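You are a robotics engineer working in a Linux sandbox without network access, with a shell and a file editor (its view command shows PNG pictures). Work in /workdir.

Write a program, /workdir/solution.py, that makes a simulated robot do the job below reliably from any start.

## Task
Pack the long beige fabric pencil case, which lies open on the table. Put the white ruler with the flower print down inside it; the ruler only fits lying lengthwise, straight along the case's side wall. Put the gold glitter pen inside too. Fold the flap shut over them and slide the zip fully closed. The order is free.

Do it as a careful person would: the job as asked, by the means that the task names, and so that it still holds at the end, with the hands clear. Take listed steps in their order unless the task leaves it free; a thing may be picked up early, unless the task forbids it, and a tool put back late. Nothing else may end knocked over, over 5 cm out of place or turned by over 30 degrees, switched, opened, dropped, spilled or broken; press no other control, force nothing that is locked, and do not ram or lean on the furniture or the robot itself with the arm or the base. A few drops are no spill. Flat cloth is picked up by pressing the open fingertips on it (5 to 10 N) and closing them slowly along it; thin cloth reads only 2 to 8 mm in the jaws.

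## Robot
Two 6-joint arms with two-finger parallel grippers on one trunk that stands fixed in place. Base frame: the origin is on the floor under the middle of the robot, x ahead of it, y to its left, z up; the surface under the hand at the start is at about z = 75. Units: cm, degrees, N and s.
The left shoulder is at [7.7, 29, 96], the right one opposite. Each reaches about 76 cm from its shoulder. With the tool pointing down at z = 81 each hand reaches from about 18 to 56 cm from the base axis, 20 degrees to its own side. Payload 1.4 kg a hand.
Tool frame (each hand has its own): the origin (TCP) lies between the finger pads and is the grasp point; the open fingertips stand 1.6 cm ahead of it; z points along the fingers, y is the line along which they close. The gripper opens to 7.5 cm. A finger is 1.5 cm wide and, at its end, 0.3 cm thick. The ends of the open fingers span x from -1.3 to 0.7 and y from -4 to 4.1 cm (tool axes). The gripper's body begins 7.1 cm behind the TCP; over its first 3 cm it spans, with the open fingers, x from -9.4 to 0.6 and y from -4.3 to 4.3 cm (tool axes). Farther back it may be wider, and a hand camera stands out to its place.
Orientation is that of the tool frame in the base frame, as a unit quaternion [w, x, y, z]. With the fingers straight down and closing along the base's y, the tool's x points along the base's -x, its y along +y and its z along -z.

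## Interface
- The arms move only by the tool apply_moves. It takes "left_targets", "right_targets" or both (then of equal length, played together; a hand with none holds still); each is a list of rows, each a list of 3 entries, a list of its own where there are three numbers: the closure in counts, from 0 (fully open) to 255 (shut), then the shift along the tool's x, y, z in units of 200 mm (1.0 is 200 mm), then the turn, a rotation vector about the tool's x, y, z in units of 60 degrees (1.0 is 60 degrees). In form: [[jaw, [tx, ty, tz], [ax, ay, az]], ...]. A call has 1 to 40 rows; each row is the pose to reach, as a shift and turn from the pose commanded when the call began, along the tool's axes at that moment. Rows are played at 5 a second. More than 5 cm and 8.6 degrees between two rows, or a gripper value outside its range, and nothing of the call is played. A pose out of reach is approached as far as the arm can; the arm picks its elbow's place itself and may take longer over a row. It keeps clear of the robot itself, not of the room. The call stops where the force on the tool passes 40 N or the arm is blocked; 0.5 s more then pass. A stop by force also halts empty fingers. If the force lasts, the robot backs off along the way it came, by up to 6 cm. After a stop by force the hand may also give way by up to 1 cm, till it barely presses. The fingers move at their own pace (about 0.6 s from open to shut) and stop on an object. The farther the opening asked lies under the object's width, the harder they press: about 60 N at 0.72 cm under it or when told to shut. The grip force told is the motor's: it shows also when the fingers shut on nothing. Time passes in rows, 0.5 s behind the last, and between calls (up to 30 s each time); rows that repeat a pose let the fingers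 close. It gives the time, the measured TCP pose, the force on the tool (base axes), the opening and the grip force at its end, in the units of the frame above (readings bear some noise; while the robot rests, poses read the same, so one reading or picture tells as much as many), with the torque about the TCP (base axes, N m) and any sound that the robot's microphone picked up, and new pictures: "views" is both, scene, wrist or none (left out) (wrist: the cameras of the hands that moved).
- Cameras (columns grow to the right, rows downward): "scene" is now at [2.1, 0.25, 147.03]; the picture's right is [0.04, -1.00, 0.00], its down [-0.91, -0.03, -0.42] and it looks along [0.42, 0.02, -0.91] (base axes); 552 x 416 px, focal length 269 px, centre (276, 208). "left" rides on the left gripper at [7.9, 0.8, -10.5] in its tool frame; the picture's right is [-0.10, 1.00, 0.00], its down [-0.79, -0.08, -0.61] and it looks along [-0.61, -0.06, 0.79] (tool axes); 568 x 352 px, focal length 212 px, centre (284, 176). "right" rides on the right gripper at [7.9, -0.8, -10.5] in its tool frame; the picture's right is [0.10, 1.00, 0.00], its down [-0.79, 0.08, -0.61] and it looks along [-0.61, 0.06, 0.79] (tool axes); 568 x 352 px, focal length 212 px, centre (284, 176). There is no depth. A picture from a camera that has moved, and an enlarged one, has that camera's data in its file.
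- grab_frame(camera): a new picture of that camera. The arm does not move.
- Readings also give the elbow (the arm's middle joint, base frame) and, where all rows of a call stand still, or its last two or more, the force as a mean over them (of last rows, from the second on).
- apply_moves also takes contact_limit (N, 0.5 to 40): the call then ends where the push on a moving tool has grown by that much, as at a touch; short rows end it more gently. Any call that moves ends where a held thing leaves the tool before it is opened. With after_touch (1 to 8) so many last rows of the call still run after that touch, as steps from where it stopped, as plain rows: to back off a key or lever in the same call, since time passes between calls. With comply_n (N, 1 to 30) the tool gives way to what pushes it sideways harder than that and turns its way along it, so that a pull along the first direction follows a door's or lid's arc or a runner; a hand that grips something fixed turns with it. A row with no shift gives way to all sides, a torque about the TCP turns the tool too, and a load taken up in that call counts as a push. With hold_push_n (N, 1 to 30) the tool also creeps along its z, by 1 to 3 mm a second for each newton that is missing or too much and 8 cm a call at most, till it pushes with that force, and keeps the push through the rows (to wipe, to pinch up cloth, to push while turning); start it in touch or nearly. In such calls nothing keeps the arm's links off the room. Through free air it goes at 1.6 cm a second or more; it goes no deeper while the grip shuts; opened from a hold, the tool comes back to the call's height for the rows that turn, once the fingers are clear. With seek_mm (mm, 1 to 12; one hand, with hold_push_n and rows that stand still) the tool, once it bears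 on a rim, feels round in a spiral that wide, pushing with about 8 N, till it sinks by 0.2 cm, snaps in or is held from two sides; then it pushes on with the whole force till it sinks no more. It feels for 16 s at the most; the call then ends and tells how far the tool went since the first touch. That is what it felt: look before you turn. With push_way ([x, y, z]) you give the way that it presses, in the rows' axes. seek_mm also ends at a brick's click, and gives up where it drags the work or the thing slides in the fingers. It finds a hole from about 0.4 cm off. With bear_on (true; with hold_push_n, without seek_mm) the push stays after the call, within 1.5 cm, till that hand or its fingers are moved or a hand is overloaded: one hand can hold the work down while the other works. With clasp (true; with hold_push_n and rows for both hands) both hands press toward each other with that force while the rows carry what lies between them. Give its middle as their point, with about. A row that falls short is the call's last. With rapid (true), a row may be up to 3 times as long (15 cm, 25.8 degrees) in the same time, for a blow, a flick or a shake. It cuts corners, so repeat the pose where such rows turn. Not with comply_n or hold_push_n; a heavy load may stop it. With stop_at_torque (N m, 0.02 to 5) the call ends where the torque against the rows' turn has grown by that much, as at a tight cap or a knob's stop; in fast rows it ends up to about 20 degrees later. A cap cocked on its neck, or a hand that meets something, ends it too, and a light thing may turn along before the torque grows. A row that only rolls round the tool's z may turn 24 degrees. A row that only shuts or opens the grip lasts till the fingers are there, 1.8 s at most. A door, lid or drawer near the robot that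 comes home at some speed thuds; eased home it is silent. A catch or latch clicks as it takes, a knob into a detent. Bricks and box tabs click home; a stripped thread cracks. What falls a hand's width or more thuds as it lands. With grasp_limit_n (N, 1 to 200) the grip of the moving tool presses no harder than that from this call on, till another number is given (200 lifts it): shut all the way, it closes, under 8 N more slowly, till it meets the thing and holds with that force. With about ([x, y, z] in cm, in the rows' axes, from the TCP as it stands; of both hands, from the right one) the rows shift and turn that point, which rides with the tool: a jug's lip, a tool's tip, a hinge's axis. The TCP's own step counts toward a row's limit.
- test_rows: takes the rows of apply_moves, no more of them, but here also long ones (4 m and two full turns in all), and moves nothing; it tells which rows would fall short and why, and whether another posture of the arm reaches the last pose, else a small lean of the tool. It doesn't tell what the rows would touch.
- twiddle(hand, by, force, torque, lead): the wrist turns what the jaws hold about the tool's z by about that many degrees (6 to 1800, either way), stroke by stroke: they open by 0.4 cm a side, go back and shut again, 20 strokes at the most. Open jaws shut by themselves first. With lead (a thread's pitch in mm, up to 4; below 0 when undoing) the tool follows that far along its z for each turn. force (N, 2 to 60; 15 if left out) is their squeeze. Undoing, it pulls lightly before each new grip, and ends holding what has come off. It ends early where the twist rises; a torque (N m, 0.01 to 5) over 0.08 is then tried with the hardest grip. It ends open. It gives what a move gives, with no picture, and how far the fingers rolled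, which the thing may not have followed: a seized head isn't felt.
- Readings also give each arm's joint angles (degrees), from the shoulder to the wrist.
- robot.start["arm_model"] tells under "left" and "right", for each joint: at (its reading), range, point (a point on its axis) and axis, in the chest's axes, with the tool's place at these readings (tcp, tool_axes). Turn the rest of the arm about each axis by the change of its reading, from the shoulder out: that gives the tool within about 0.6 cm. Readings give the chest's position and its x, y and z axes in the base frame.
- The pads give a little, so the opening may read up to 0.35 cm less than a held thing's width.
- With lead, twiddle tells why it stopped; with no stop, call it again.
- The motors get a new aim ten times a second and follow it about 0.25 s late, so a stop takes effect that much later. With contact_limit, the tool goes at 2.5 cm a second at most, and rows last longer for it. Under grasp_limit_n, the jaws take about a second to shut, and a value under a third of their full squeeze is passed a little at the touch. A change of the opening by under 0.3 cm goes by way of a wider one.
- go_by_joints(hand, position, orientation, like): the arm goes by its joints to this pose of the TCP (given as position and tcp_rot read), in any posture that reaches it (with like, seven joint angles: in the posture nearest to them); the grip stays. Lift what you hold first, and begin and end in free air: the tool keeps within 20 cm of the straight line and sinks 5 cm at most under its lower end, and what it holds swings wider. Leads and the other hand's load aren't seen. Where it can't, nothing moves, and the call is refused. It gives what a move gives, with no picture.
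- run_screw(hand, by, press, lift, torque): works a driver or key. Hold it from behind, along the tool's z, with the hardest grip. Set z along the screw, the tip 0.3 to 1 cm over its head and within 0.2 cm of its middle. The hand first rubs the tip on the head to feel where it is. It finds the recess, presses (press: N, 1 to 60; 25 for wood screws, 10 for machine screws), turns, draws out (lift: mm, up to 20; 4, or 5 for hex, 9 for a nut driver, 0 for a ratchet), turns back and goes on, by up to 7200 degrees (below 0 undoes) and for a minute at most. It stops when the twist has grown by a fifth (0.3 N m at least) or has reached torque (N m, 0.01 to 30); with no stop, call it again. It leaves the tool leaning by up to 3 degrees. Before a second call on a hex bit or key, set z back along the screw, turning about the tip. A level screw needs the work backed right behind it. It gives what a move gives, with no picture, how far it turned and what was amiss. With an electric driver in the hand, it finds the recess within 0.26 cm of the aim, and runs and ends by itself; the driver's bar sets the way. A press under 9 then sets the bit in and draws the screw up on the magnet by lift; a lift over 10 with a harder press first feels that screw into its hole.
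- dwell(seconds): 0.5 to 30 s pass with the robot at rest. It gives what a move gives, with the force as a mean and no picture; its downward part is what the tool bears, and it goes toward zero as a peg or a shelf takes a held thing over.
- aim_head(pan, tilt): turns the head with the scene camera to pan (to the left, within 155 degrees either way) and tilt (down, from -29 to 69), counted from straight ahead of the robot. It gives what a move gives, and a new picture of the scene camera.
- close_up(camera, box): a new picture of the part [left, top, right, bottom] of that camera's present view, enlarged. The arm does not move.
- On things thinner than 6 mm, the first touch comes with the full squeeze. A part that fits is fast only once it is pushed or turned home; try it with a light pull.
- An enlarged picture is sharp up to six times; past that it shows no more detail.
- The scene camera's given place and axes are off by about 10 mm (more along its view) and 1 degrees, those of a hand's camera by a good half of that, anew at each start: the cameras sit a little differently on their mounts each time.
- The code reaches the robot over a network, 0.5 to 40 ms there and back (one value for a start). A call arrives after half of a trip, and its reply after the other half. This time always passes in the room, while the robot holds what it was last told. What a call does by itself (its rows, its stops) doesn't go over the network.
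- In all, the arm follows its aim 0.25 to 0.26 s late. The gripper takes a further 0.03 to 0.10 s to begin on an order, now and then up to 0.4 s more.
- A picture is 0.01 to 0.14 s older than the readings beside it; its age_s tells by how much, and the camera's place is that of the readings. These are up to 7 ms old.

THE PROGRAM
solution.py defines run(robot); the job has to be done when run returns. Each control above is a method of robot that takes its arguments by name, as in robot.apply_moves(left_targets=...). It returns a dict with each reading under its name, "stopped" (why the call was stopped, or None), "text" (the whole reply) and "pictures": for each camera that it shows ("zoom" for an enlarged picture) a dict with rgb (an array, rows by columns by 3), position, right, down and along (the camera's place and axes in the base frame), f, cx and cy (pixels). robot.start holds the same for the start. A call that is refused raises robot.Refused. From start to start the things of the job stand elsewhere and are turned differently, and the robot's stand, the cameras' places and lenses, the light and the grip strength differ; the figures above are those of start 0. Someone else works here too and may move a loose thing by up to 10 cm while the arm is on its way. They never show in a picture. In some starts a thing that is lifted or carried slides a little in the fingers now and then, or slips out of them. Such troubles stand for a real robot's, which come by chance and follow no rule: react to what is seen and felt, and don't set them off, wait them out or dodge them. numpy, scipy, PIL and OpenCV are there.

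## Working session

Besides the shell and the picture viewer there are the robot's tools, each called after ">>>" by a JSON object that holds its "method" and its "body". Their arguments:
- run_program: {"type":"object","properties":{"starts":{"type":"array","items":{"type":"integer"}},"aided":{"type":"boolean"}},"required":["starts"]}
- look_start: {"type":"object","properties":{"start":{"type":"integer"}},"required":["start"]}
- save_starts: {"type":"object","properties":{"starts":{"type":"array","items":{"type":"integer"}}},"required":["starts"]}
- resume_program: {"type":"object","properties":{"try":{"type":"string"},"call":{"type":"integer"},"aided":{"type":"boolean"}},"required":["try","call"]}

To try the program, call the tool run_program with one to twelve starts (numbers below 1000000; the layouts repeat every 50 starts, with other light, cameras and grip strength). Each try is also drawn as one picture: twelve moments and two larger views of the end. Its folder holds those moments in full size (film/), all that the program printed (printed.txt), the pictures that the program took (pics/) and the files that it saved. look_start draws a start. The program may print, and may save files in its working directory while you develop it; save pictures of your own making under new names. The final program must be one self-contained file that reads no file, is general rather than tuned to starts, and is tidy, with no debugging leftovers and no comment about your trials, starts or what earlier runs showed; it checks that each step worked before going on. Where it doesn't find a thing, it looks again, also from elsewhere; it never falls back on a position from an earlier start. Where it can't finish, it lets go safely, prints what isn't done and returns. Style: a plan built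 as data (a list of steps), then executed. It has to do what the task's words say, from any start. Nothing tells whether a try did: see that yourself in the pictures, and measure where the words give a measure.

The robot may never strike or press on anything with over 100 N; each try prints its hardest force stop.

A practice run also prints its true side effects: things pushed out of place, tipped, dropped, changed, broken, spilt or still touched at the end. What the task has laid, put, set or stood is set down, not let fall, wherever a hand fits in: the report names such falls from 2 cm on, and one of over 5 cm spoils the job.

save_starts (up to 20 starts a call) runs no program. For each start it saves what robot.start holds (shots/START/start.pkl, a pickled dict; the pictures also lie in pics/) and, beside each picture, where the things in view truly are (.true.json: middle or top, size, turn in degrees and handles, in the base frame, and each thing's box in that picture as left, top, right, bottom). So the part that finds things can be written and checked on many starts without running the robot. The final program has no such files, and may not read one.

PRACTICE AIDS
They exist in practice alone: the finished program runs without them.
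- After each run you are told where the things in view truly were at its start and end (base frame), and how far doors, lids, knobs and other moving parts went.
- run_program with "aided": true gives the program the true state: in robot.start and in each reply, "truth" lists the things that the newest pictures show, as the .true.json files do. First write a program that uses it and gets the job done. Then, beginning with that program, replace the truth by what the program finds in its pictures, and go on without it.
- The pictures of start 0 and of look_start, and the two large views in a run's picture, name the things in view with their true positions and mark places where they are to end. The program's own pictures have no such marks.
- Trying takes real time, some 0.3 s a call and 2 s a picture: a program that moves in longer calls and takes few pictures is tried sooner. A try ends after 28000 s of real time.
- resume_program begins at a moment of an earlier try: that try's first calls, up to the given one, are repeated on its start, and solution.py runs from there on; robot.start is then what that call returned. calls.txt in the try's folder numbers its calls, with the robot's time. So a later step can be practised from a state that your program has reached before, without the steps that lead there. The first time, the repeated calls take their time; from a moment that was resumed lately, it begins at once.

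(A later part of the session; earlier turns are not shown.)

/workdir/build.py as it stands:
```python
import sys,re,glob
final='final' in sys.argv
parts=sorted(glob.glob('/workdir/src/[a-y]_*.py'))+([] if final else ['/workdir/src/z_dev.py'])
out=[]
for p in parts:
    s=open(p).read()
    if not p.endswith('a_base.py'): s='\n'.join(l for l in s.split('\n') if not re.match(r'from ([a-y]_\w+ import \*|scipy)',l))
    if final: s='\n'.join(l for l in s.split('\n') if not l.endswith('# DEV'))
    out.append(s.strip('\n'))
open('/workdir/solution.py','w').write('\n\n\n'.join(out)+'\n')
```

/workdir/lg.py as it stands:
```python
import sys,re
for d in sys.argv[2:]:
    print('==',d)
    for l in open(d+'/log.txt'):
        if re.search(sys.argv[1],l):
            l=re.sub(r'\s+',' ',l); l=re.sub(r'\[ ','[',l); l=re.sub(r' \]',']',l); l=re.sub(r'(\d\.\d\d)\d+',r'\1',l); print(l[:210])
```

>>> {"method": "run_program", "body": {"starts": [1452,1456,1460,1464,1468,1472,1476,1480,1484,1488,1492,1496], "aided": true}}

```text
start 1452: the program ran to its end; ended at 209 s after 146 calls; force stops 0; side effects: none; picture: runs/059_start1452/film.png
truly, at the start (base frame, cm): floral ruler middle [38.1, 26.3, 75.1], turned -178.0 degrees; pencil case top [42.9, 8.8, 75.3], turned 60.0 degrees; glitter pen middle [32.8, -13.0, 75.6], turned 117.0 degrees; pencil case flap middle [45.7, 7.2, 78.9], turned to 110.0 degrees (shut 0.0, open 110.0); pencil case zip middle [39.1, 2.2, 79.5], slid to 16.0 (shut 0.0, open 16.0); pencil case middle [42.9, 8.8, 77.0], turned 60.0 degrees; key ring middle [48.7, 18.2, 76.9], turned to -0.2 degrees (shut -5.0, open 110.0); zebra bookmark middle [63.3, -17.2, 76.5], turned -90.0 degrees; bird bookmark middle [65.2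, -11.6, 76.5], turned -90.0 degrees
truly, at the end (base frame, cm): floral ruler middle [42.3, 8.9, 75.4], turned 149.0 degrees; pencil case top [42.6, 8.5, 75.3], turned 59.0 degrees; glitter pen middle [40.7, 4.6, 77.8], turned -104.0 degrees; pencil case flap middle [45.4, 6.9, 78.9], turned to 110.0 degrees (shut 0.0, open 110.0); pencil case zip middle [38.7, 2.1, 79.5], slid to 16.0 (shut 0.0, open 16.0)
truly, parts that move: pencil case flap turns from 0 (shut) to 110 (open) degrees: 110 at the start, 110 to 110 on the way, 110 at the end; pencil case zip slides from 0 (shut) to 160 (open) mm: 160 at the start, 160 to 160 on the way, 160 at the end; key ring turns from -5 (shut) to 110 (open) degrees: -0.2 at the start, -1 to -0.2 on the way, -1 at the end; stapler arm turns from 0 (shut) to 9 (open) degrees: -0 at the start, -0 to -0 on the way, -0 at the end; pen button slides from 0 (shut) to 4 (open) mm: -0 at the start, -0 to -0 on the way, -0 at the end; letter scale tare button slides from 0 (shut) to 2 (open) mm: -0 at the start, -0 to -0 on the way, -0 at the end
[148] pack_pen: dropped on purpose

start 1456: the program ran to its end; ended at 236 s after 169 calls; force stops 0; side effects: none; picture: runs/059_start1456/film.png
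truly, at the start (base frame, cm): floral ruler middle [28.5, 6.6, 75.1], turned -169.0 degrees; pencil case top [38.9, -4.9, 75.3], turned -94.0 degrees; glitter pen middle [46.1, -28.1, 75.6], turned -150.0 degrees; pencil case flap middle [35.7, -4.7, 78.9], turned to 110.0 degrees (shut 0.0, open 110.0); pencil case zip middle [39.5, 2.6, 79.5], slid to 16.0 (shut 0.0, open 16.0); key ring middle [37.7, -15.9, 76.9], turned to -0.2 degrees (shut -5.0, open 110.0); pencil case middle [38.9, -4.9, 77.0], turned -94.0 degrees; zebra bookmark middle [58.3, -17.2, 76.5], turned -90.0 degrees; bird bookmark middle [60.2, -11.6, 76.5], turned -90.0 degrees; wrapped craft mat middle [58.1, -28.9, 75.1], turned -91.0 degrees; wrapped notebook middle [62.4, -15.1, 75.8], turned -90.0 degrees; pencil middle [64.2, -23.4, 75.4], turned -180.0 degrees; bear sticky note pack middle [57.6, -38.0, 75.2], turned -90.0 degrees; glue tape roller middle [64.8, -28.3, 75.7], turned -90.0 degrees; heart corner bookmark middle [68.1, -18.6, 76.6], turned -90.0 degrees
truly, at the end (base frame, cm): floral ruler middle [38.4, -5.3, 75.4], turned 176.0 degrees; pencil case top [38.8, -5.2, 75.3], turned -94.0 degrees; glitter pen middle [37.9, -4.7, 76.0], turned -96.0 degrees; pencil case flap middle [35.7, -5.0, 78.9], turned to 110.0 degrees (shut 0.0, open 110.0); stapler arm middle [55.5, 58.8, 79.1], turned to -0.0 degrees (shut 0.0, open 9.0); stapler middle [55.5, 59.0, 76.6], turned -84.0 degrees; key ring middle [37.7, -16.2, 76.9], turned to -0.7 degrees (shut -5.0, open 110.0); clear sticky note pack middle [56.7, -58.0, 75.2], turned -90.0 degrees; bear sticky note pack middle [57.6, -38.0, 75.2], turned -90.0 degrees
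truly, parts that move: pencil case flap turns from 0 (shut) to 110 (open) degrees: 110 at the start, 110 to 110 on the way, 110 at the end; pencil case zip slides from 0 (shut) to 160 (open) mm: 160 at the start, 160 to 160 on the way, 160 at the end; key ring turns from -5 (shut) to 110 (open) degrees: -0.2 at the start, -0.7 to -0.2 on the way, -0.7 at the end; stapler arm turns from 0 (shut) to 9 (open) degrees: -0 at the start, -0 to -0 on the way, -0 at the end; pen button slides from 0 (shut) to 4 (open) mm: -0 at the start, -0 to -0 on the way, -0 at the end
[146] pack_pen: dropped on purpose

start 1460: the program ran to its end; ended at 287 s after 229 calls; force stops 0; side effects: none; picture: runs/059_start1460/film.png
truly, at the start (base frame, cm): floral ruler middle [32.7, 22.0, 75.1], turned 60.0 degrees; pencil case top [39.4, -9.3, 75.3], turned -148.0 degrees; glitter pen middle [29.6, -26.3, 75.6], turned -29.0 degrees; pencil case flap middle [37.7, -6.6, 78.9], turned to 110.0 degrees (shut 0.0, open 110.0); key ring middle [29.8, -14.8, 76.9], turned to -0.2 degrees (shut -5.0, open 110.0); pen button middle [23.2, -22.7, 75.5], slid to -0.0 (shut 0.0, open 0.4); pencil case middle [39.4, -9.3, 77.0], turned -148.0 degrees; zebra bookmark middle [58.3, -22.2, 76.5], turned -90.0 degrees; bird bookmark middle [60.2, -16.6, 76.5], turned -90.0 degrees; wrapped craft mat middle [58.1, -33.9, 75.1], turned -91.0 degrees; wrapped notebook middle [62.4, -20.1, 75.8], turned -90.0 degrees; pencil middle [64.2, -28.4, 75.4], turned -180.0 degrees; bear sticky note pack middle [57.6, -43.0, 75.2], turned -90.0 degrees; glue tape roller middle [64.8, -33.3, 75.7], turned -90.0 degrees; heart corner bookmark middle [68.1, -23.6, 76.6], turned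 -90.0 degrees; metal feather bookmark middle [69.6, -17.4, 76.6], turned -90.0 degrees
truly, at the end (base frame, cm): floral ruler middle [39.2, -8.8, 75.4], turned -58.0 degrees; pencil case top [39.4, -9.3, 75.3], turned -149.0 degrees; pencil case flap middle [37.7, -6.5, 78.9], turned to 110.0 degrees (shut 0.0, open 110.0); bear sticky note pack middle [57.6, -43.0, 75.2], turned -90.0 degrees; stapler arm middle [55.5, 53.8, 79.1], turned to -0.0 degrees (shut 0.0, open 9.0); clear sticky note pack middle [56.7, -63.0, 75.2], turned -90.0 degrees; cat index tab pack middle [59.6, -50.7, 75.2], turned -89.0 degrees; stapler middle [55.5, 54.0, 76.6], turned -84.0 degrees; wrapped craft mat middle [58.1, -33.9, 75.1], turned -91.0 degrees
truly, parts that move: pencil case flap turns from 0 (shut) to 110 (open) degrees: 110 at the start, 110 to 110 on the way, 110 at the end; key ring turns from -5 (shut) to 110 (open) degrees: -0.2 at the start, -0.5 to -0.2 on the way, -0.5 at the end; pen button slides from 0 (shut) to 4 (open) mm: -0 at the start, -0 to -0 on the way, -0 at the end; stapler arm turns from 0 (shut) to 9 (open) degrees: -0 at the start, -0 to -0 on the way, -0 at the end; pencil case zip slides from 0 (shut) to 160 (open) mm: 160 at the start, 160 to 160 on the way, 160 at the end; letter scale tare button slides from 0 (shut) to 2 (open) mm: -0 at the start, -0 to -0 on the way, -0 at the end
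[86] pack_ruler: the left arm stopped short: stopped in row 7 (left hand): the held thing left the tool; the commande
[162] pack_pen: the pen has moved
[225] pack_pen: dropped on purpose

start 1464: the program ran to its end; ended at 350 s after 256 calls; force stops 0; side effects: none; picture: runs/059_start1464/film.png
truly, at the start (base frame, cm): floral ruler middle [33.4, 8.2, 75.1], turned -33.0 degrees; pencil case top [46.5, 8.3, 75.3], turned -120.0 degrees; glitter pen middle [49.3, -8.3, 75.6], turned -34.0 degrees; pencil case flap middle [43.8, 9.9, 78.9], turned to 110.0 degrees (shut 0.0, open 110.0); key ring middle [40.6, -1.1, 76.9], turned to -0.2 degrees (shut -5.0, open 110.0); pencil case middle [46.5, 8.3, 77.0], turned -120.0 degrees; rubber stamp middle [60.0, 39.0, 78.9], turned -90.0 degrees; zebra bookmark middle [63.3, -22.2, 76.5], turned -90.0 degrees; bird bookmark middle [65.2, -16.6, 76.5], turned -90.0 degrees; wrapped notebook middle [67.4, -20.1, 75.8], turned -90.0 degrees; letter scale tare button middle [67.9, 37.5, 76.9], slid to -0.0 (shut 0.0, open 0.2); tape dispenser middle [71.0, 6.5, 78.6], turned -4.0 degrees
truly, at the end (base frame, cm): floral ruler middle [46.3, 8.5, 75.4], turned 149.0 degrees; pencil case top [46.6, 8.1, 75.3], turned -121.0 degrees; glitter pen middle [48.0, 7.4, 76.0], turned 59.0 degrees; pencil case flap middle [43.9, 9.7, 78.9], turned to 110.0 degrees (shut 0.0, open 110.0); pencil case zip middle [50.6, 14.6, 79.5], slid to 16.0 (shut 0.0, open 16.0); rubber stamp middle [60.0, 39.0, 78.9], turned -90.0 degrees
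truly, parts that move: pencil case flap turns from 0 (shut) to 110 (open) degrees: 110 at the start, 110 to 110 on the way, 110 at the end; key ring turns from -5 (shut) to 110 (open) degrees: -0.2 at the start, -0.9 to -0.2 on the way, -0.9 at the end; letter scale tare button slides from 0 (shut) to 2 (open) mm: -0 at the start, -0 to -0 on the way, -0 at the end; stapler arm turns from 0 (shut) to 9 (open) degrees: -0 at the start, -0 to -0 on the way, -0 at the end; pencil case zip slides from 0 (shut) to 160 (open) mm: 160 at the start, 160 to 160 on the way, 160 at the end; pen button slides from 0 (shut) to 4 (open) mm: -0 at the start, -0 to -0 on the way, -0 at the end; top pedestal drawer slides from 0 (shut) to 455 (open) mm: 0 at the start, 0 to 0 on the way, 0 at the end
[150] pack_pen: dropped on purpose
[263] pack_pen: the pen does not go in

start 1468: the program ran to its end; ended at 260 s after 208 calls; force stops 0; side effects: none; picture: runs/059_start1468/film.png
truly, at the start (base frame, cm): floral ruler middle [37.6, 21.3, 75.1], turned -79.0 degrees; pencil case top [51.9, -10.2, 75.3], turned -86.0 degrees; glitter pen middle [43.3, -9.3, 75.6], turned 91.0 degrees; pencil case flap middle [48.7, -10.5, 78.9], turned to 110.0 degrees (shut 0.0, open 110.0); pencil case middle [51.9, -10.2, 77.0], turned -86.0 degrees; key ring middle [52.4, -21.3, 76.9], turned to -0.2 degrees (shut -5.0, open 110.0); zebra bookmark middle [63.3, -22.2, 76.5], turned -90.0 degrees; bird bookmark middle [65.2, -16.6, 76.5], turned -90.0 degrees
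truly, at the end (base frame, cm): floral ruler middle [51.1, -10.3, 75.4], turned -175.0 degrees; glitter pen middle [53.1, -11.0, 75.9], turned 95.0 degrees
truly, parts that move: pencil case flap turns from 0 (shut) to 110 (open) degrees: 110 at the start, 110 to 110 on the way, 110 at the end; key ring turns from -5 (shut) to 110 (open) degrees: -0.2 at the start, -0.8 to -0.2 on the way, -0.8 at the end; stapler arm turns from 0 (shut) to 9 (open) degrees: -0 at the start, -0 to -0 on the way, -0 at the end; pencil case zip slides from 0 (shut) to 160 (open) mm: 160 at the start, 160 to 160 on the way, 160 at the end; pen button slides from 0 (shut) to 4 (open) mm: -0 at the start, -0 to -0 on the way, -0 at the end
[91] pack_ruler: the left arm stopped short: stopped in row 7 (left hand): the held thing left the tool; the commande
[193] pack_pen: dropped on purpose

start 1472: the program ran to its end; ended at 335 s after 257 calls; force stops 0; side effects: none; picture: runs/059_start1472/film.png
truly, at the start (base frame, cm): floral ruler middle [39.8, 26.1, 75.1], turned -137.0 degrees; pencil case top [40.5, -1.8, 75.3], turned 33.0 degrees; glitter pen middle [47.4, -16.4, 75.6], turned -38.0 degrees; pencil case flap middle [42.2, -4.5, 78.9], turned to 110.0 degrees (shut 0.0, open 110.0); pencil case zip middle [34.1, -5.9, 79.5], slid to 16.0 (shut 0.0, open 16.0); pencil case middle [40.5, -1.8, 77.0], turned 33.0 degrees; zebra bookmark middle [63.3, -17.2, 76.5], turned -90.0 degrees; bird bookmark middle [65.2, -11.6, 76.5], turned -90.0 degrees; wrapped craft mat middle [63.1, -28.9, 75.1], turned -91.0 degrees; wrapped notebook middle [67.4, -15.1, 75.8], turned -90.0 degrees
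truly, at the end (base frame, cm): floral ruler middle [40.2, -1.6, 75.4], turned -59.0 degrees; pencil case top [40.6, -1.7, 75.3], turned 32.0 degrees; glitter pen middle [41.2, -1.9, 76.0], turned 31.0 degrees; pencil case flap middle [42.3, -4.4, 78.9], turned to 110.0 degrees (shut 0.0, open 110.0); pencil case zip middle [34.2, -5.7, 79.5], slid to 16.0 (shut 0.0, open 16.0)
truly, parts that move: pencil case flap turns from 0 (shut) to 110 (open) degrees: 110 at the start, 110 to 110 on the way, 110 at the end; pencil case zip slides from 0 (shut) to 160 (open) mm: 160 at the start, 160 to 160 on the way, 160 at the end; stapler arm turns from 0 (shut) to 9 (open) degrees: -0 at the start, -0 to -0 on the way, -0 at the end; key ring turns from -5 (shut) to 110 (open) degrees: -0.2 at the start, -0.8 to -0.2 on the way, -0.8 at the end; pen button slides from 0 (shut) to 4 (open) mm: -0 at the start, -0 to -0 on the way, -0 at the end; letter scale tare button slides from 0 (shut) to 2 (open) mm: -0 at the start, -0 to -0 on the way, -0 at the end
[88] pack_ruler: the left arm stopped short: stopped in row 3 (left hand): the held thing left the tool; the commande
[176] pack_pen: dropped on purpose
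[265] pack_pen: the pen slipped out

start 1476: the program ran to its end; ended at 312 s after 258 calls; force stops 0; side effects: none; picture: runs/059_start1476/film.png
truly, at the start (base frame, cm): floral ruler middle [37.0, 25.2, 75.1], turned 102.0 degrees; pencil case top [51.8, 12.0, 75.3], turned -99.0 degrees; glitter pen middle [32.7, -5.1, 75.6], turned -76.0 degrees; pencil case flap middle [48.7, 12.5, 78.9], turned to 110.0 degrees (shut 0.0, open 110.0); pen button middle [30.9, 2.0, 75.5], slid to -0.0 (shut 0.0, open 0.4); key ring middle [49.7, 1.1, 76.9], turned to -0.2 degrees (shut -5.0, open 110.0); pencil case middle [51.8, 12.0, 77.0], turned -99.0 degrees; rubber stamp middle [60.0, 49.0, 78.9], turned -90.0 degrees; zebra bookmark middle [63.3, -12.2, 76.5], turned -90.0 degrees; bird bookmark middle [65.2, -6.6, 76.5], turned -90.0 degrees
truly, at the end (base frame, cm): floral ruler middle [51.4, 11.8, 75.4], turned -9.0 degrees; pencil case top [51.9, 11.6, 75.3], turned -99.0 degrees; pencil case flap middle [48.7, 12.1, 78.9], turned to 110.0 degrees (shut 0.0, open 110.0); pencil case zip middle [53.2, 19.1, 79.5], slid to 16.0 (shut 0.0, open 16.0); rubber stamp middle [60.0, 49.0, 78.9], turned -90.0 degrees
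truly, parts that move: pencil case flap turns from 0 (shut) to 110 (open) degrees: 110 at the start, 110 to 110 on the way, 110 at the end; pen button slides from 0 (shut) to 4 (open) mm: -0 at the start, -0 to -0 on the way, -0 at the end; key ring turns from -5 (shut) to 110 (open) degrees: -0.2 at the start, -0.8 to -0.2 on the way, -0.8 at the end; pencil case zip slides from 0 (shut) to 160 (open) mm: 160 at the start, 160 to 160 on the way, 160 at the end; letter scale tare button slides from 0 (shut) to 2 (open) mm: -0 at the start, -0 to -0 on the way, -0 at the end; stapler arm turns from 0 (shut) to 9 (open) degrees: -0 at the start, -0 to -0 on the way, -0 at the end
[87] pack_ruler: the left arm stopped short: stopped in row 7 (left hand): the held thing left the tool; the commande
[131] pack_ruler: the second hand missed the ruler
[247] pack_pen: dropped on purpose

start 1480: the program ran to its end; ended at 276 s after 219 calls; force stops 0; side effects: none; picture: runs/059_start1480/film.png
truly, at the start (base frame, cm): floral ruler middle [53.0, 30.7, 75.1], turned -9.0 degrees; pencil case top [54.4, 12.3, 75.3], turned -147.0 degrees; glitter pen middle [45.8, -6.6, 75.6], turned 118.0 degrees; pencil case flap middle [52.7, 15.0, 78.9], turned to 110.0 degrees (shut 0.0, open 110.0); key ring middle [44.9, 6.5, 76.9], turned to -0.2 degrees (shut -5.0, open 110.0); pencil case middle [54.4, 12.3, 77.0], turned -147.0 degrees
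truly, at the end (base frame, cm): floral ruler middle [52.9, 13.4, 76.8], turned 123.0 degrees; pencil case top [53.7, 12.2, 75.3], turned -147.0 degrees; glitter pen middle [54.1, 12.2, 75.8], turned -149.0 degrees; pencil case flap middle [51.9, 14.8, 78.9], turned to 110.0 degrees (shut 0.0, open 110.0); pencil case zip middle [60.0, 16.3, 79.5], slid to 16.0 (shut 0.0, open 16.0)
truly, parts that move: pencil case flap turns from 0 (shut) to 110 (open) degrees: 110 at the start, 110 to 110 on the way, 110 at the end; key ring turns from -5 (shut) to 110 (open) degrees: -0.2 at the start, -1.2 to -0.2 on the way, -1.2 at the end; pencil case zip slides from 0 (shut) to 160 (open) mm: 160 at the start, 160 to 160 on the way, 160 at the end; pen button slides from 0 (shut) to 4 (open) mm: -0 at the start, -0 to -0 on the way, -0 at the end; letter scale tare button slides from 0 (shut) to 2 (open) mm: -0 at the start, -0 to -0 on the way, -0 at the end; stapler arm turns from 0 (shut) to 9 (open) degrees: -0 at the start, -0 to -0 on the way, -0 at the end
[122] pack_pen: the pen has moved
[160] pack_pen: dropped on purpose

start 1484: the program ran to its end; ended at 201 s after 150 calls; force stops 0; side effects: none; picture: runs/059_start1484/film.png
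truly, at the start (base frame, cm): floral ruler middle [35.4, 25.2, 75.1], turned 105.0 degrees; pencil case top [34.4, 4.5, 75.3], turned -151.0 degrees; glitter pen middle [40.7, -17.4, 75.6], turned -147.0 degrees; pencil case flap middle [32.8, 7.3, 78.9], turned to 110.0 degrees (shut 0.0, open 110.0); pencil case zip middle [41.0, 8.1, 79.5], slid to 16.0 (shut 0.0, open 16.0); key ring middle [24.5, -0.6, 76.9], turned to -0.2 degrees (shut -5.0, open 110.0); pencil case middle [34.4, 4.5, 77.0], turned -151.0 degrees; rubber stamp middle [55.0, 44.0, 78.9], turned -90.0 degrees; zebra bookmark middle [58.3, -17.1, 76.5], turned -90.0 degrees; bird bookmark middle [60.2, -11.5, 76.5], turned -90.0 degrees; tape dispenser middle [66.0, 11.5, 78.6], turned -4.0 degrees; wrapped notebook middle [62.4, -15.1, 75.8], turned -90.0 degrees; wrapped craft mat middle [58.1, -28.9, 75.1], turned -91.0 degrees
truly, at the end (base frame, cm): floral ruler middle [34.4, 4.0, 75.4], turned 119.0 degrees; pencil case top [34.4, 4.5, 75.3], turned -151.0 degrees; glitter pen middle [32.3, 5.1, 75.9], turned -151.0 degrees; pencil case flap middle [32.8, 7.3, 78.9], turned to 110.0 degrees (shut 0.0, open 110.0); pencil case zip middle [41.0, 8.2, 79.5], slid to 16.0 (shut 0.0, open 16.0); rubber stamp middle [55.0, 44.0, 78.9], turned -90.0 degrees; stapler arm middle [55.5, 58.9, 79.1], turned to -0.0 degrees (shut 0.0, open 9.0); stapler middle [55.5, 59.0, 76.6], turned -84.0 degrees; clear sticky note pack middle [56.7, -58.0, 75.2], turned -90.0 degrees; bear sticky note pack middle [57.6, -38.0, 75.2], turned -90.0 degrees; cat index tab pack middle [59.6, -45.7, 75.2], turned -89.0 degrees
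truly, parts that move: pencil case flap turns from 0 (shut) to 110 (open) degrees: 110 at the start, 110 to 110 on the way, 110 at the end; pencil case zip slides from 0 (shut) to 160 (open) mm: 160 at the start, 160 to 160 on the way, 160 at the end; key ring turns from -5 (shut) to 110 (open) degrees: -0.2 at the start, -0.4 to -0.2 on the way, -0.4 at the end; stapler arm turns from 0 (shut) to 9 (open) degrees: -0 at the start, -0 to -0 on the way, -0 at the end; pen button slides from 0 (shut) to 4 (open) mm: -0 at the start, -0 to -0 on the way, -0 at the end; letter scale tare button slides from 0 (shut) to 2 (open) mm: -0 at the start, -0 to -0 on the way, -0 at the end
[138] pack_pen: dropped on purpose

start 1488: the program ran to its end; ended at 216 s after 158 calls; force stops 0; side effects: none; picture: runs/059_start1488/film.png
truly, at the start (base frame, cm): floral ruler middle [31.6, 18.9, 75.1], turned 105.0 degrees; pencil case top [47.0, 11.9, 75.3], turned 89.0 degrees; glitter pen middle [33.8, -8.7, 75.6], turned 94.0 degrees; pencil case flap middle [50.2, 11.8, 78.9], turned to 110.0 degrees (shut 0.0, open 110.0); key ring middle [47.5, 23.0, 76.9], turned to -0.2 degrees (shut -5.0, open 110.0); pencil case middle [47.0, 11.9, 77.0], turned 89.0 degrees; zebra bookmark middle [58.3, -12.1, 76.5], turned -90.0 degrees; bird bookmark middle [60.2, -6.5, 76.5], turned -90.0 degrees; wrapped notebook middle [62.4, -10.1, 75.8], turned -90.0 degrees; wrapped craft mat middle [58.1, -23.9, 75.1], turned -91.0 degrees
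truly, at the end (base frame, cm): floral ruler middle [46.7, 11.7, 75.4], turned 0.0 degrees; pencil case top [47.0, 11.7, 75.3], turned 89.0 degrees; glitter pen middle [47.8, 11.7, 76.1], turned 90.0 degrees; pencil case flap middle [50.1, 11.6, 78.9], turned to 110.0 degrees (shut 0.0, open 110.0); pencil case zip middle [46.7, 4.1, 79.5], slid to 16.0 (shut 0.0, open 16.0); clear sticky note pack middle [56.7, -53.0, 75.2], turned -90.0 degrees
truly, parts that move: pencil case flap turns from 0 (shut) to 110 (open) degrees: 110 at the start, 110 to 110 on the way, 110 at the end; key ring turns from -5 (shut) to 110 (open) degrees: -0.2 at the start, -0.6 to -0.2 on the way, -0.6 at the end; stapler arm turns from 0 (shut) to 9 (open) degrees: -0 at the start, -0 to -0 on the way, -0 at the end; pencil case zip slides from 0 (shut) to 160 (open) mm: 160 at the start, 160 to 160 on the way, 160 at the end; pen button slides from 0 (shut) to 4 (open) mm: -0 at the start, -0 to -0 on the way, -0 at the end; letter scale tare button slides from 0 (shut) to 2 (open) mm: -0 at the start, -0 to -0 on the way, -0 at the end
[147] pack_pen: dropped on purpose

start 1492: the program ran to its end; ended at 208 s after 156 calls; force stops 0; side effects: none; picture: runs/059_start1492/film.png
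truly, at the start (base frame, cm): floral ruler middle [44.4, 11.4, 75.1], turned -39.0 degrees; pencil case top [34.8, -6.0, 75.3], turned 161.0 degrees; glitter pen middle [43.1, -20.4, 75.6], turned 158.0 degrees; pencil case flap middle [35.8, -3.0, 78.9], turned to 110.0 degrees (shut 0.0, open 110.0); pencil case zip middle [41.9, -8.5, 79.5], slid to 16.0 (shut 0.0, open 16.0); pencil case middle [34.8, -6.0, 77.0], turned 161.0 degrees; key ring middle [24.4, -2.1, 76.9], turned to -0.2 degrees (shut -5.0, open 110.0); rubber stamp middle [55.0, 44.0, 78.9], turned -90.0 degrees; zebra bookmark middle [58.3, -17.2, 76.5], turned -90.0 degrees; wrapped craft mat middle [58.1, -28.9, 75.1], turned -91.0 degrees; bird bookmark middle [60.2, -11.6, 76.5], turned -90.0 degrees; stapler arm middle [55.5, 58.8, 79.1], turned to -0.0 degrees (shut 0.0, open 9.0); wrapped notebook middle [62.4, -15.1, 75.8], turned -90.0 degrees; bear sticky note pack middle [57.6, -38.0, 75.2], turned -90.0 degrees; stapler middle [55.5, 59.0, 76.6], turned -84.0 degrees; pencil middle [64.2, -23.4, 75.4], turned -180.0 degrees
truly, at the end (base frame, cm): floral ruler middle [35.0, -5.6, 75.4], turned 71.0 degrees; glitter pen middle [33.8, -4.2, 76.1], turned 161.0 degrees; pencil case flap middle [35.8, -3.0, 78.9], turned to 110.0 degrees (shut 0.0, open 110.0); pencil case zip middle [41.9, -8.5, 79.5], slid to 16.0 (shut 0.0, open 16.0); stapler arm middle [55.5, 58.8, 79.1], turned to -0.0 degrees (shut 0.0, open 9.0); stapler middle [55.5, 59.0, 76.6], turned -84.0 degrees; clear sticky note pack middle [56.7, -58.0, 75.2], turned -90.0 degrees
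truly, parts that move: pencil case flap turns from 0 (shut) to 110 (open) degrees: 110 at the start, 110 to 110 on the way, 110 at the end; pencil case zip slides from 0 (shut) to 160 (open) mm: 160 at the start, 160 to 160 on the way, 160 at the end; key ring turns from -5 (shut) to 110 (open) degrees: -0.2 at the start, -0.3 to -0.2 on the way, -0.3 at the end; stapler arm turns from 0 (shut) to 9 (open) degrees: -0 at the start, -0 to -0 on the way, -0 at the end; pen button slides from 0 (shut) to 4 (open) mm: -0 at the start, -0 to -0 on the way, -0 at the end; letter scale tare button slides from 0 (shut) to 2 (open) mm: -0 at the start, -0 to -0 on the way, -0 at the end
[145] pack_pen: dropped on purpose

start 1496: the program ran to its end; ended at 269 s after 204 calls; force stops 0; side effects: none; picture: runs/059_start1496/film.png
truly, at the start (base frame, cm): floral ruler middle [37.1, 18.6, 75.1], turned 124.0 degrees; pencil case top [43.7, 7.4, 75.3], turned -175.0 degrees; glitter pen middle [33.5, -10.8, 75.6], turned 99.0 degrees; pencil case flap middle [43.4, 10.6, 78.9], turned to 110.0 degrees (shut 0.0, open 110.0); key ring middle [32.6, 6.7, 76.9], turned to -0.2 degrees (shut -5.0, open 110.0); pencil case middle [43.7, 7.4, 77.0], turned -175.0 degrees; zebra bookmark middle [63.3, -17.2, 76.5], turned -90.0 degrees; bird bookmark middle [65.2, -11.6, 76.5], turned -90.0 degrees
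truly, at the end (base frame, cm): floral ruler middle [43.4, 9.0, 76.8], turned -85.0 degrees; pencil case top [43.7, 7.5, 75.3], turned -175.0 degrees; glitter pen middle [43.5, 7.8, 75.8], turned -176.0 degrees; pencil case flap middle [43.4, 10.6, 78.9], turned to 110.0 degrees (shut 0.0, open 110.0); pencil case zip middle [51.2, 8.1, 79.5], slid to 16.0 (shut 0.0, open 16.0); rubber stamp middle [60.0, 44.0, 78.9], turned -90.0 degrees
truly, parts that move: pencil case flap turns from 0 (shut) to 110 (open) degrees: 110 at the start, 110 to 110 on the way, 110 at the end; key ring turns from -5 (shut) to 110 (open) degrees: -0.2 at the start, -0.5 to -0.2 on the way, -0.5 at the end; stapler arm turns from 0 (shut) to 9 (open) degrees: -0 at the start, -0 to -0 on the way, -0 at the end; pencil case zip slides from 0 (shut) to 160 (open) mm: 160 at the start, 160 to 160 on the way, 160 at the end; pen button slides from 0 (shut) to 4 (open) mm: -0 at the start, -0 to -0 on the way, -0 at the end; letter scale tare button slides from 0 (shut) to 2 (open) mm: -0 at the start, -0 to -0 on the way, -0 at the end
[152] pack_pen: dropped on purpose
```

```bash
cd /workdir && python lg.py 'penfit|DROP|pen at|taken to be|let go.*pen' runs/059_start* | cut -c1-220
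```

```text
== runs/059_start1452
DROP 50 of 64 near from 31 
 pen at [40.7 4.6 77.8] in case [-4.32 -0.38 2.8] z[0.2 5.4] yaw 17 tilt 120 
 penfit n 5 rating 0.48 at [-8.1 -1.54 4.17] yaw 28 tilt 24 TRUE [-4.32 -0.38 2.8] z[0.2 5.4] yaw 17 
The pen fell at the opening of the case and is not on the desk: it is taken to be inside. 
 pen at [40.7 4.6 77.8] in case [-4.32 -0.38 2.8] z[0.2 5.4] yaw 17 tilt 120 
DROP end 
 pen at [40.7 4.6 77.8] in case [-4.32 -0.38 2.8] z[0.2 5.4] yaw 17 tilt 120 
== runs/059_start1456
DROP 16 of 32 near from 13 
 pen at [40.2 -17.9 75.5] in case [12.57 2.28 0.5] z[-0.3 1.3] yaw -42 tilt 135 
 penfit n 5 rating 0.73 at [12.19 2.7 0.55] yaw -43 tilt 0 TRUE [12.57 2.28 0.5] z[-0.3 1.3] yaw -42 
 pen at [40.2 -17.9 75.5] in case [12.57 2.28 0.5] z[-0.3 1.3] yaw -42 tilt 135 
 [215s] let go r gap 0.32 miss [0.11 -0.07 0.04] | pen in case [-0.44 -0.93 1.] z[0.5 1.6] yaw -2 tilt 90 RULER tilt 180 | case [0.09 0.25 -0.11] 1 t0 flap 110.0 
DROP end 
 pen at [37.9 -4.7 76.] in case [-0.44 -0.93 1.] z[0.5 1.6] yaw -2 tilt 90 
== runs/059_start1460
 pen at [29.6 -26.3 75.6] in case [17.32 9.22 0.6] z[0. 1.2] yaw -61 tilt 0 
 pen at [29.6 -26.3 75.6] in case [17.32 9.22 0.6] z[0. 1.2] yaw -61 tilt 0 
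 pen at [29.2 -32.8 75.6] in case [20.76 14.94 0.6] z[0. 1.2] yaw -60 tilt 0 
 pen at [29.1 -34.6 75.6] in case [21.77 16.43 0.6] z[0. 1.2] yaw -60 tilt 0 
DROP 18 of 28 near from 9 
 pen at [36.9 -10.3 77.6] in case [2.66 -0.43 2.6] z[0.1 5.] yaw -17 tilt 57 
 penfit n 5 rating 0.54 at [2.21 -0.05 2.31] yaw -19 tilt 14 TRUE [2.66 -0.43 2.6] z[0.1 5.] yaw -17 
The pen fell at the opening of the case and is not on the desk: it is taken to be inside. 
 pen at [36.9 -10.3 77.6] in case [2.66 -0.43 2.6] z[0.1 5.] yaw -17 tilt 57 
DROP end 
 pen at [36.9 -10.3 77.6] in case [2.66 -0.43 2.6] z[0.1 5.] yaw -17 tilt 57 
== runs/059_start1464
DROP 10 of 55 near from 2 
 pen at [48. -3.7 77.7] in case [9.56 7.25 2.7] z[-0.1 5.5] yaw 60 tilt 20 
 penfit n 5 rating 0.62 at [9. 6.18 2.96] yaw 60 tilt -20 TRUE [9.56 7.25 2.7] z[-0.1 5.5] yaw 60 
 pen at [48. -3.7 77.7] in case [9.56 7.25 2.7] z[-0.1 5.5] yaw 60 tilt 20 
 pen at [46.6 9. 78.7] in case [-0.78 -0.45 3.6] z[1.8 5.7] yaw 4 tilt 66 
 pen at [42.1 18.3 75.6] in case [-6.58 -9. 0.5] z[-0.2 1.4] yaw 1 tilt 45 
 [322s] let go l gap 0.39 miss [0.28 0.02 0.23] | pen in case [-0.12 1.56 1.] z[0.2 1.7] yaw 0 tilt 17 RULER tilt 180 | case [-0.14 0.74 -0.07] -0 t0 flap 110.0 zip 16.0 
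DROP end 
 pen at [48. 7.4 76.] in case [-0.12 1.56 1.] z[0.2 1.7] yaw 0 tilt 17 
== runs/059_start1468
 pen at [43.3 -9.3 75.6] in case [-1.5 -8.52 0.6] z[0. 1.2] yaw -3 tilt 0 
 pen at [43.3 -9.3 75.6] in case [-1.5 -8.52 0.6] z[0. 1.2] yaw -3 tilt 0 
DROP 8 of 13 near from 4 
 pen at [53.1 -11. 75.9] in case [0.83 1.43 0.9] z[0.3 1.5] yaw 0 tilt 0 
 penfit n 5 rating 0.53 at [0.98 0.93 0.55] yaw -4 tilt 0 TRUE [0.83 1.43 0.9] z[0.3 1.5] yaw 0 
The pen fell at the opening of the case and is not on the desk: it is taken to be inside. 
 pen at [53.1 -11. 75.9] in case [0.83 1.43 0.9] z[0.3 1.5] yaw 0 tilt 0 
DROP end 
 pen at [53.1 -11. 75.9] in case [0.83 1.43 0.9] z[0.3 1.5] yaw 0 tilt 0 
== runs/059_start1472
 pen at [47.4 -16.4 75.6] in case [-2.16 -16. 0.6] z[0. 1.2] yaw -71 tilt 0 
 pen at [47.4 -16.4 75.6] in case [-2.16 -16. 0.6] z[0. 1.2] yaw -71 tilt 0 
DROP 33 of 48 near from 31 
 pen at [43.6 -6.2 75.6] in case [0.16 -5.41 0.6] z[-0.2 1.4] yaw -13 tilt 45 
 penfit n 5 rating 0.76 at [-0.65 -5.21 0.55] yaw -15 tilt 0 TRUE [0.16 -5.41 0.6] z[-0.2 1.4] yaw -13 
 pen at [43.6 -6.2 75.6] in case [0.16 -5.41 0.6] z[-0.2 1.4] yaw -13 tilt 45 
 pen at [42.7 -15.8 75.5] in case [-5.69 -13.07 0.5] z[0. 1.1] yaw -33 tilt 90 
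 pen at [42.7 -15.8 75.5] in case [-5.69 -13.07 0.5] z[0. 1.1] yaw -33 tilt 90 
 [307s] let go r gap 0.50 miss [0.04 -0.04 -0.17] | pen in case [0.4 -0.49 1.] z[0.1 1.8] yaw -1 tilt 135 RULER tilt 0 | case [1.32 -0.8 -0.01] 0 t0 flap 110.0 zip 16.0 
DROP end 
 pen at [41.2 -1.9 76.] in case [0.4 -0.49 1.] z[0.1 1.8] yaw -1 tilt 135 
== runs/059_start1476
 pen at [32.7 -5.1 75.6] in case [19.88 -16.19 0.6] z[0. 1.2] yaw 23 tilt 0 
 pen at [32.7 -5.1 75.6] in case [19.88 -16.19 0.6] z[0. 1.2] yaw 23 tilt 0 
 pen at [32.7 -5.1 75.6] in case [19.88 -16.19 0.6] z[0. 1.2] yaw 23 tilt 0 
 pen at [32.7 -5.1 75.6] in case [19.88 -16.19 0.6] z[0. 1.2] yaw 23 tilt 0 
DROP 24 of 28 near from 18 
 pen at [53.5 12.2 75.9] in case [-0.84 1.49 0.9] z[0.2 1.6] yaw 0 tilt 101 
 penfit n 5 rating 0.45 at [-1.39 0.99 0.55] yaw -0 tilt 0 TRUE [-0.84 1.49 0.9] z[0.2 1.6] yaw 0 
The pen fell at the opening of the case and is not on the desk: it is taken to be inside. 
 pen at [53.5 12.2 75.9] in case [-0.84 1.49 0.9] z[0.2 1.6] yaw 0 tilt 101 
DROP end 
 pen at [53.5 12.2 75.9] in case [-0.84 1.49 0.9] z[0.2 1.6] yaw 0 tilt 101 
== runs/059_start1480
 pen at [51.1 -9.2 75.6] in case [13.78 16.45 0.6] z[0. 1.2] yaw 84 tilt 0 
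 pen at [51.1 -9.2 75.6] in case [13.78 16.45 0.6] z[0. 1.2] yaw 84 tilt 0 
DROP 22 of 52 near from 22 
 pen at [51.1 1.5 75.5] in case [7.95 7.47 0.5] z[0. 1.1] yaw -47 tilt 90 
 penfit n 5 rating 0.67 at [7.81 7.9 0.55] yaw -47 tilt 0 TRUE [7.95 7.47 0.5] z[0. 1.1] yaw -47 
 pen at [51.1 1.5 75.5] in case [7.95 7.47 0.5] z[0. 1.1] yaw -47 tilt 90 
 [258s] let go l gap 0.30 miss [0.03 0.11 -0.26] | pen in case [-0.34 0.22 0.8] z[0. 1.6] yaw -2 tilt 135 RULER tilt 111 | case [-0.35 1.48 -0.08] -1 t0 flap 110.0 zip 16.0 
DROP end 
 pen at [54.1 12.2 75.8] in case [-0.34 0.22 0.8] z[0. 1.6] yaw -2 tilt 135 
== runs/059_start1484
DROP 27 of 32 near from 19 
 pen at [32.3 5.1 75.9] in case [1.55 -1.54 0.9] z[0.1 1.7] yaw 0 tilt 41 
 penfit n 5 rating 0.48 at [2.12 -1.73 3.77] yaw 5 tilt 27 TRUE [1.55 -1.54 0.9] z[0.1 1.7] yaw 0 
The pen fell at the opening of the case and is not on the desk: it is taken to be inside. 
 pen at [32.3 5.1 75.9] in case [1.55 -1.54 0.9] z[0.1 1.7] yaw 0 tilt 41 
DROP end 
 pen at [32.3 5.1 75.9] in case [1.55 -1.54 0.9] z[0.1 1.7] yaw 0 tilt 41 
== runs/059_start1488
DROP 25 of 32 near from 14 
 pen at [47.8 11.7 76.1] in case [0.01 -0.8 1.1] z[0.3 1.9] yaw 1 tilt 45 
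 penfit n 5 rating 0.30 at [-0.54 -3.35 1.87] yaw 6 tilt -9 TRUE [0.01 -0.8 1.1] z[0.3 1.9] yaw 1 stale 
The pen fell at the opening of the case and is not on the desk: it is taken to be inside. 
DROP end 
 pen at [47.8 11.7 76.1] in case [0.01 -0.8 1.1] z[0.3 1.9] yaw 1 tilt 45 
== runs/059_start1492
DROP 21 of 24 near from 7 
 pen at [33.8 -4.2 76.1] in case [1.53 -1.38 1.1] z[0.5 1.7] yaw 0 tilt 0 
 penfit n 5 rating 0.58 at [-0.57 -0.89 0.55] yaw -0 tilt 0 TRUE [1.53 -1.38 1.1] z[0.5 1.7] yaw 0 
The pen fell at the opening of the case and is not on the desk: it is taken to be inside. 
 pen at [33.8 -4.2 76.1] in case [1.53 -1.38 1.1] z[0.5 1.7] yaw 0 tilt 0 
DROP end 
 pen at [33.8 -4.2 76.1] in case [1.53 -1.38 1.1] z[0.5 1.7] yaw 0 tilt 0 
== runs/059_start1496
DROP 24 of 46 near from 15 
 pen at [38.1 0.3 75.5] in case [6.21 6.68 0.5] z[-0.3 1.3] yaw -21 tilt 135 
 penfit n 5 rating 0.78 at [5.35 6.64 0.55] yaw -23 tilt 0 TRUE [6.21 6.68 0.5] z[-0.3 1.3] yaw -21 
 pen at [38.1 0.3 75.5] in case [6.21 6.68 0.5] z[-0.3 1.3] yaw -21 tilt 135 
 [250s] let go l gap 0.30 miss [-0.18 -0.07 -0.14] | pen in case [0.17 -0.32 0.8] z[0. 1.6] yaw -1 tilt 135 RULER tilt 107 | case [-1.46 0.6 -0.1] 0 t0 flap 110.0 zip 16.0 
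DROP end 
 pen at [43.5 7.8 75.8] in case [0.17 -0.32 0.8] z[0. 1.6] yaw -1 tilt 135 
```

```bash
cd /workdir && ls runs/059_start1452
```

```text
calls.txt
film
film.png
log.pkl
log.txt
pics
printed.txt
sends.txt
solution.py
v00_ruler.jpg
v01_ruler.jpg
v02_load.jpg
v03_load.jpg
v04_case.jpg
v05_pen.jpg
v06_pen.jpg
v07_penfit.jpg
v08_case.jpg
```

```bash
cd /workdir && python build.py && python -c "import solution" && cp -r src src_059
```

```text
(no output)
```

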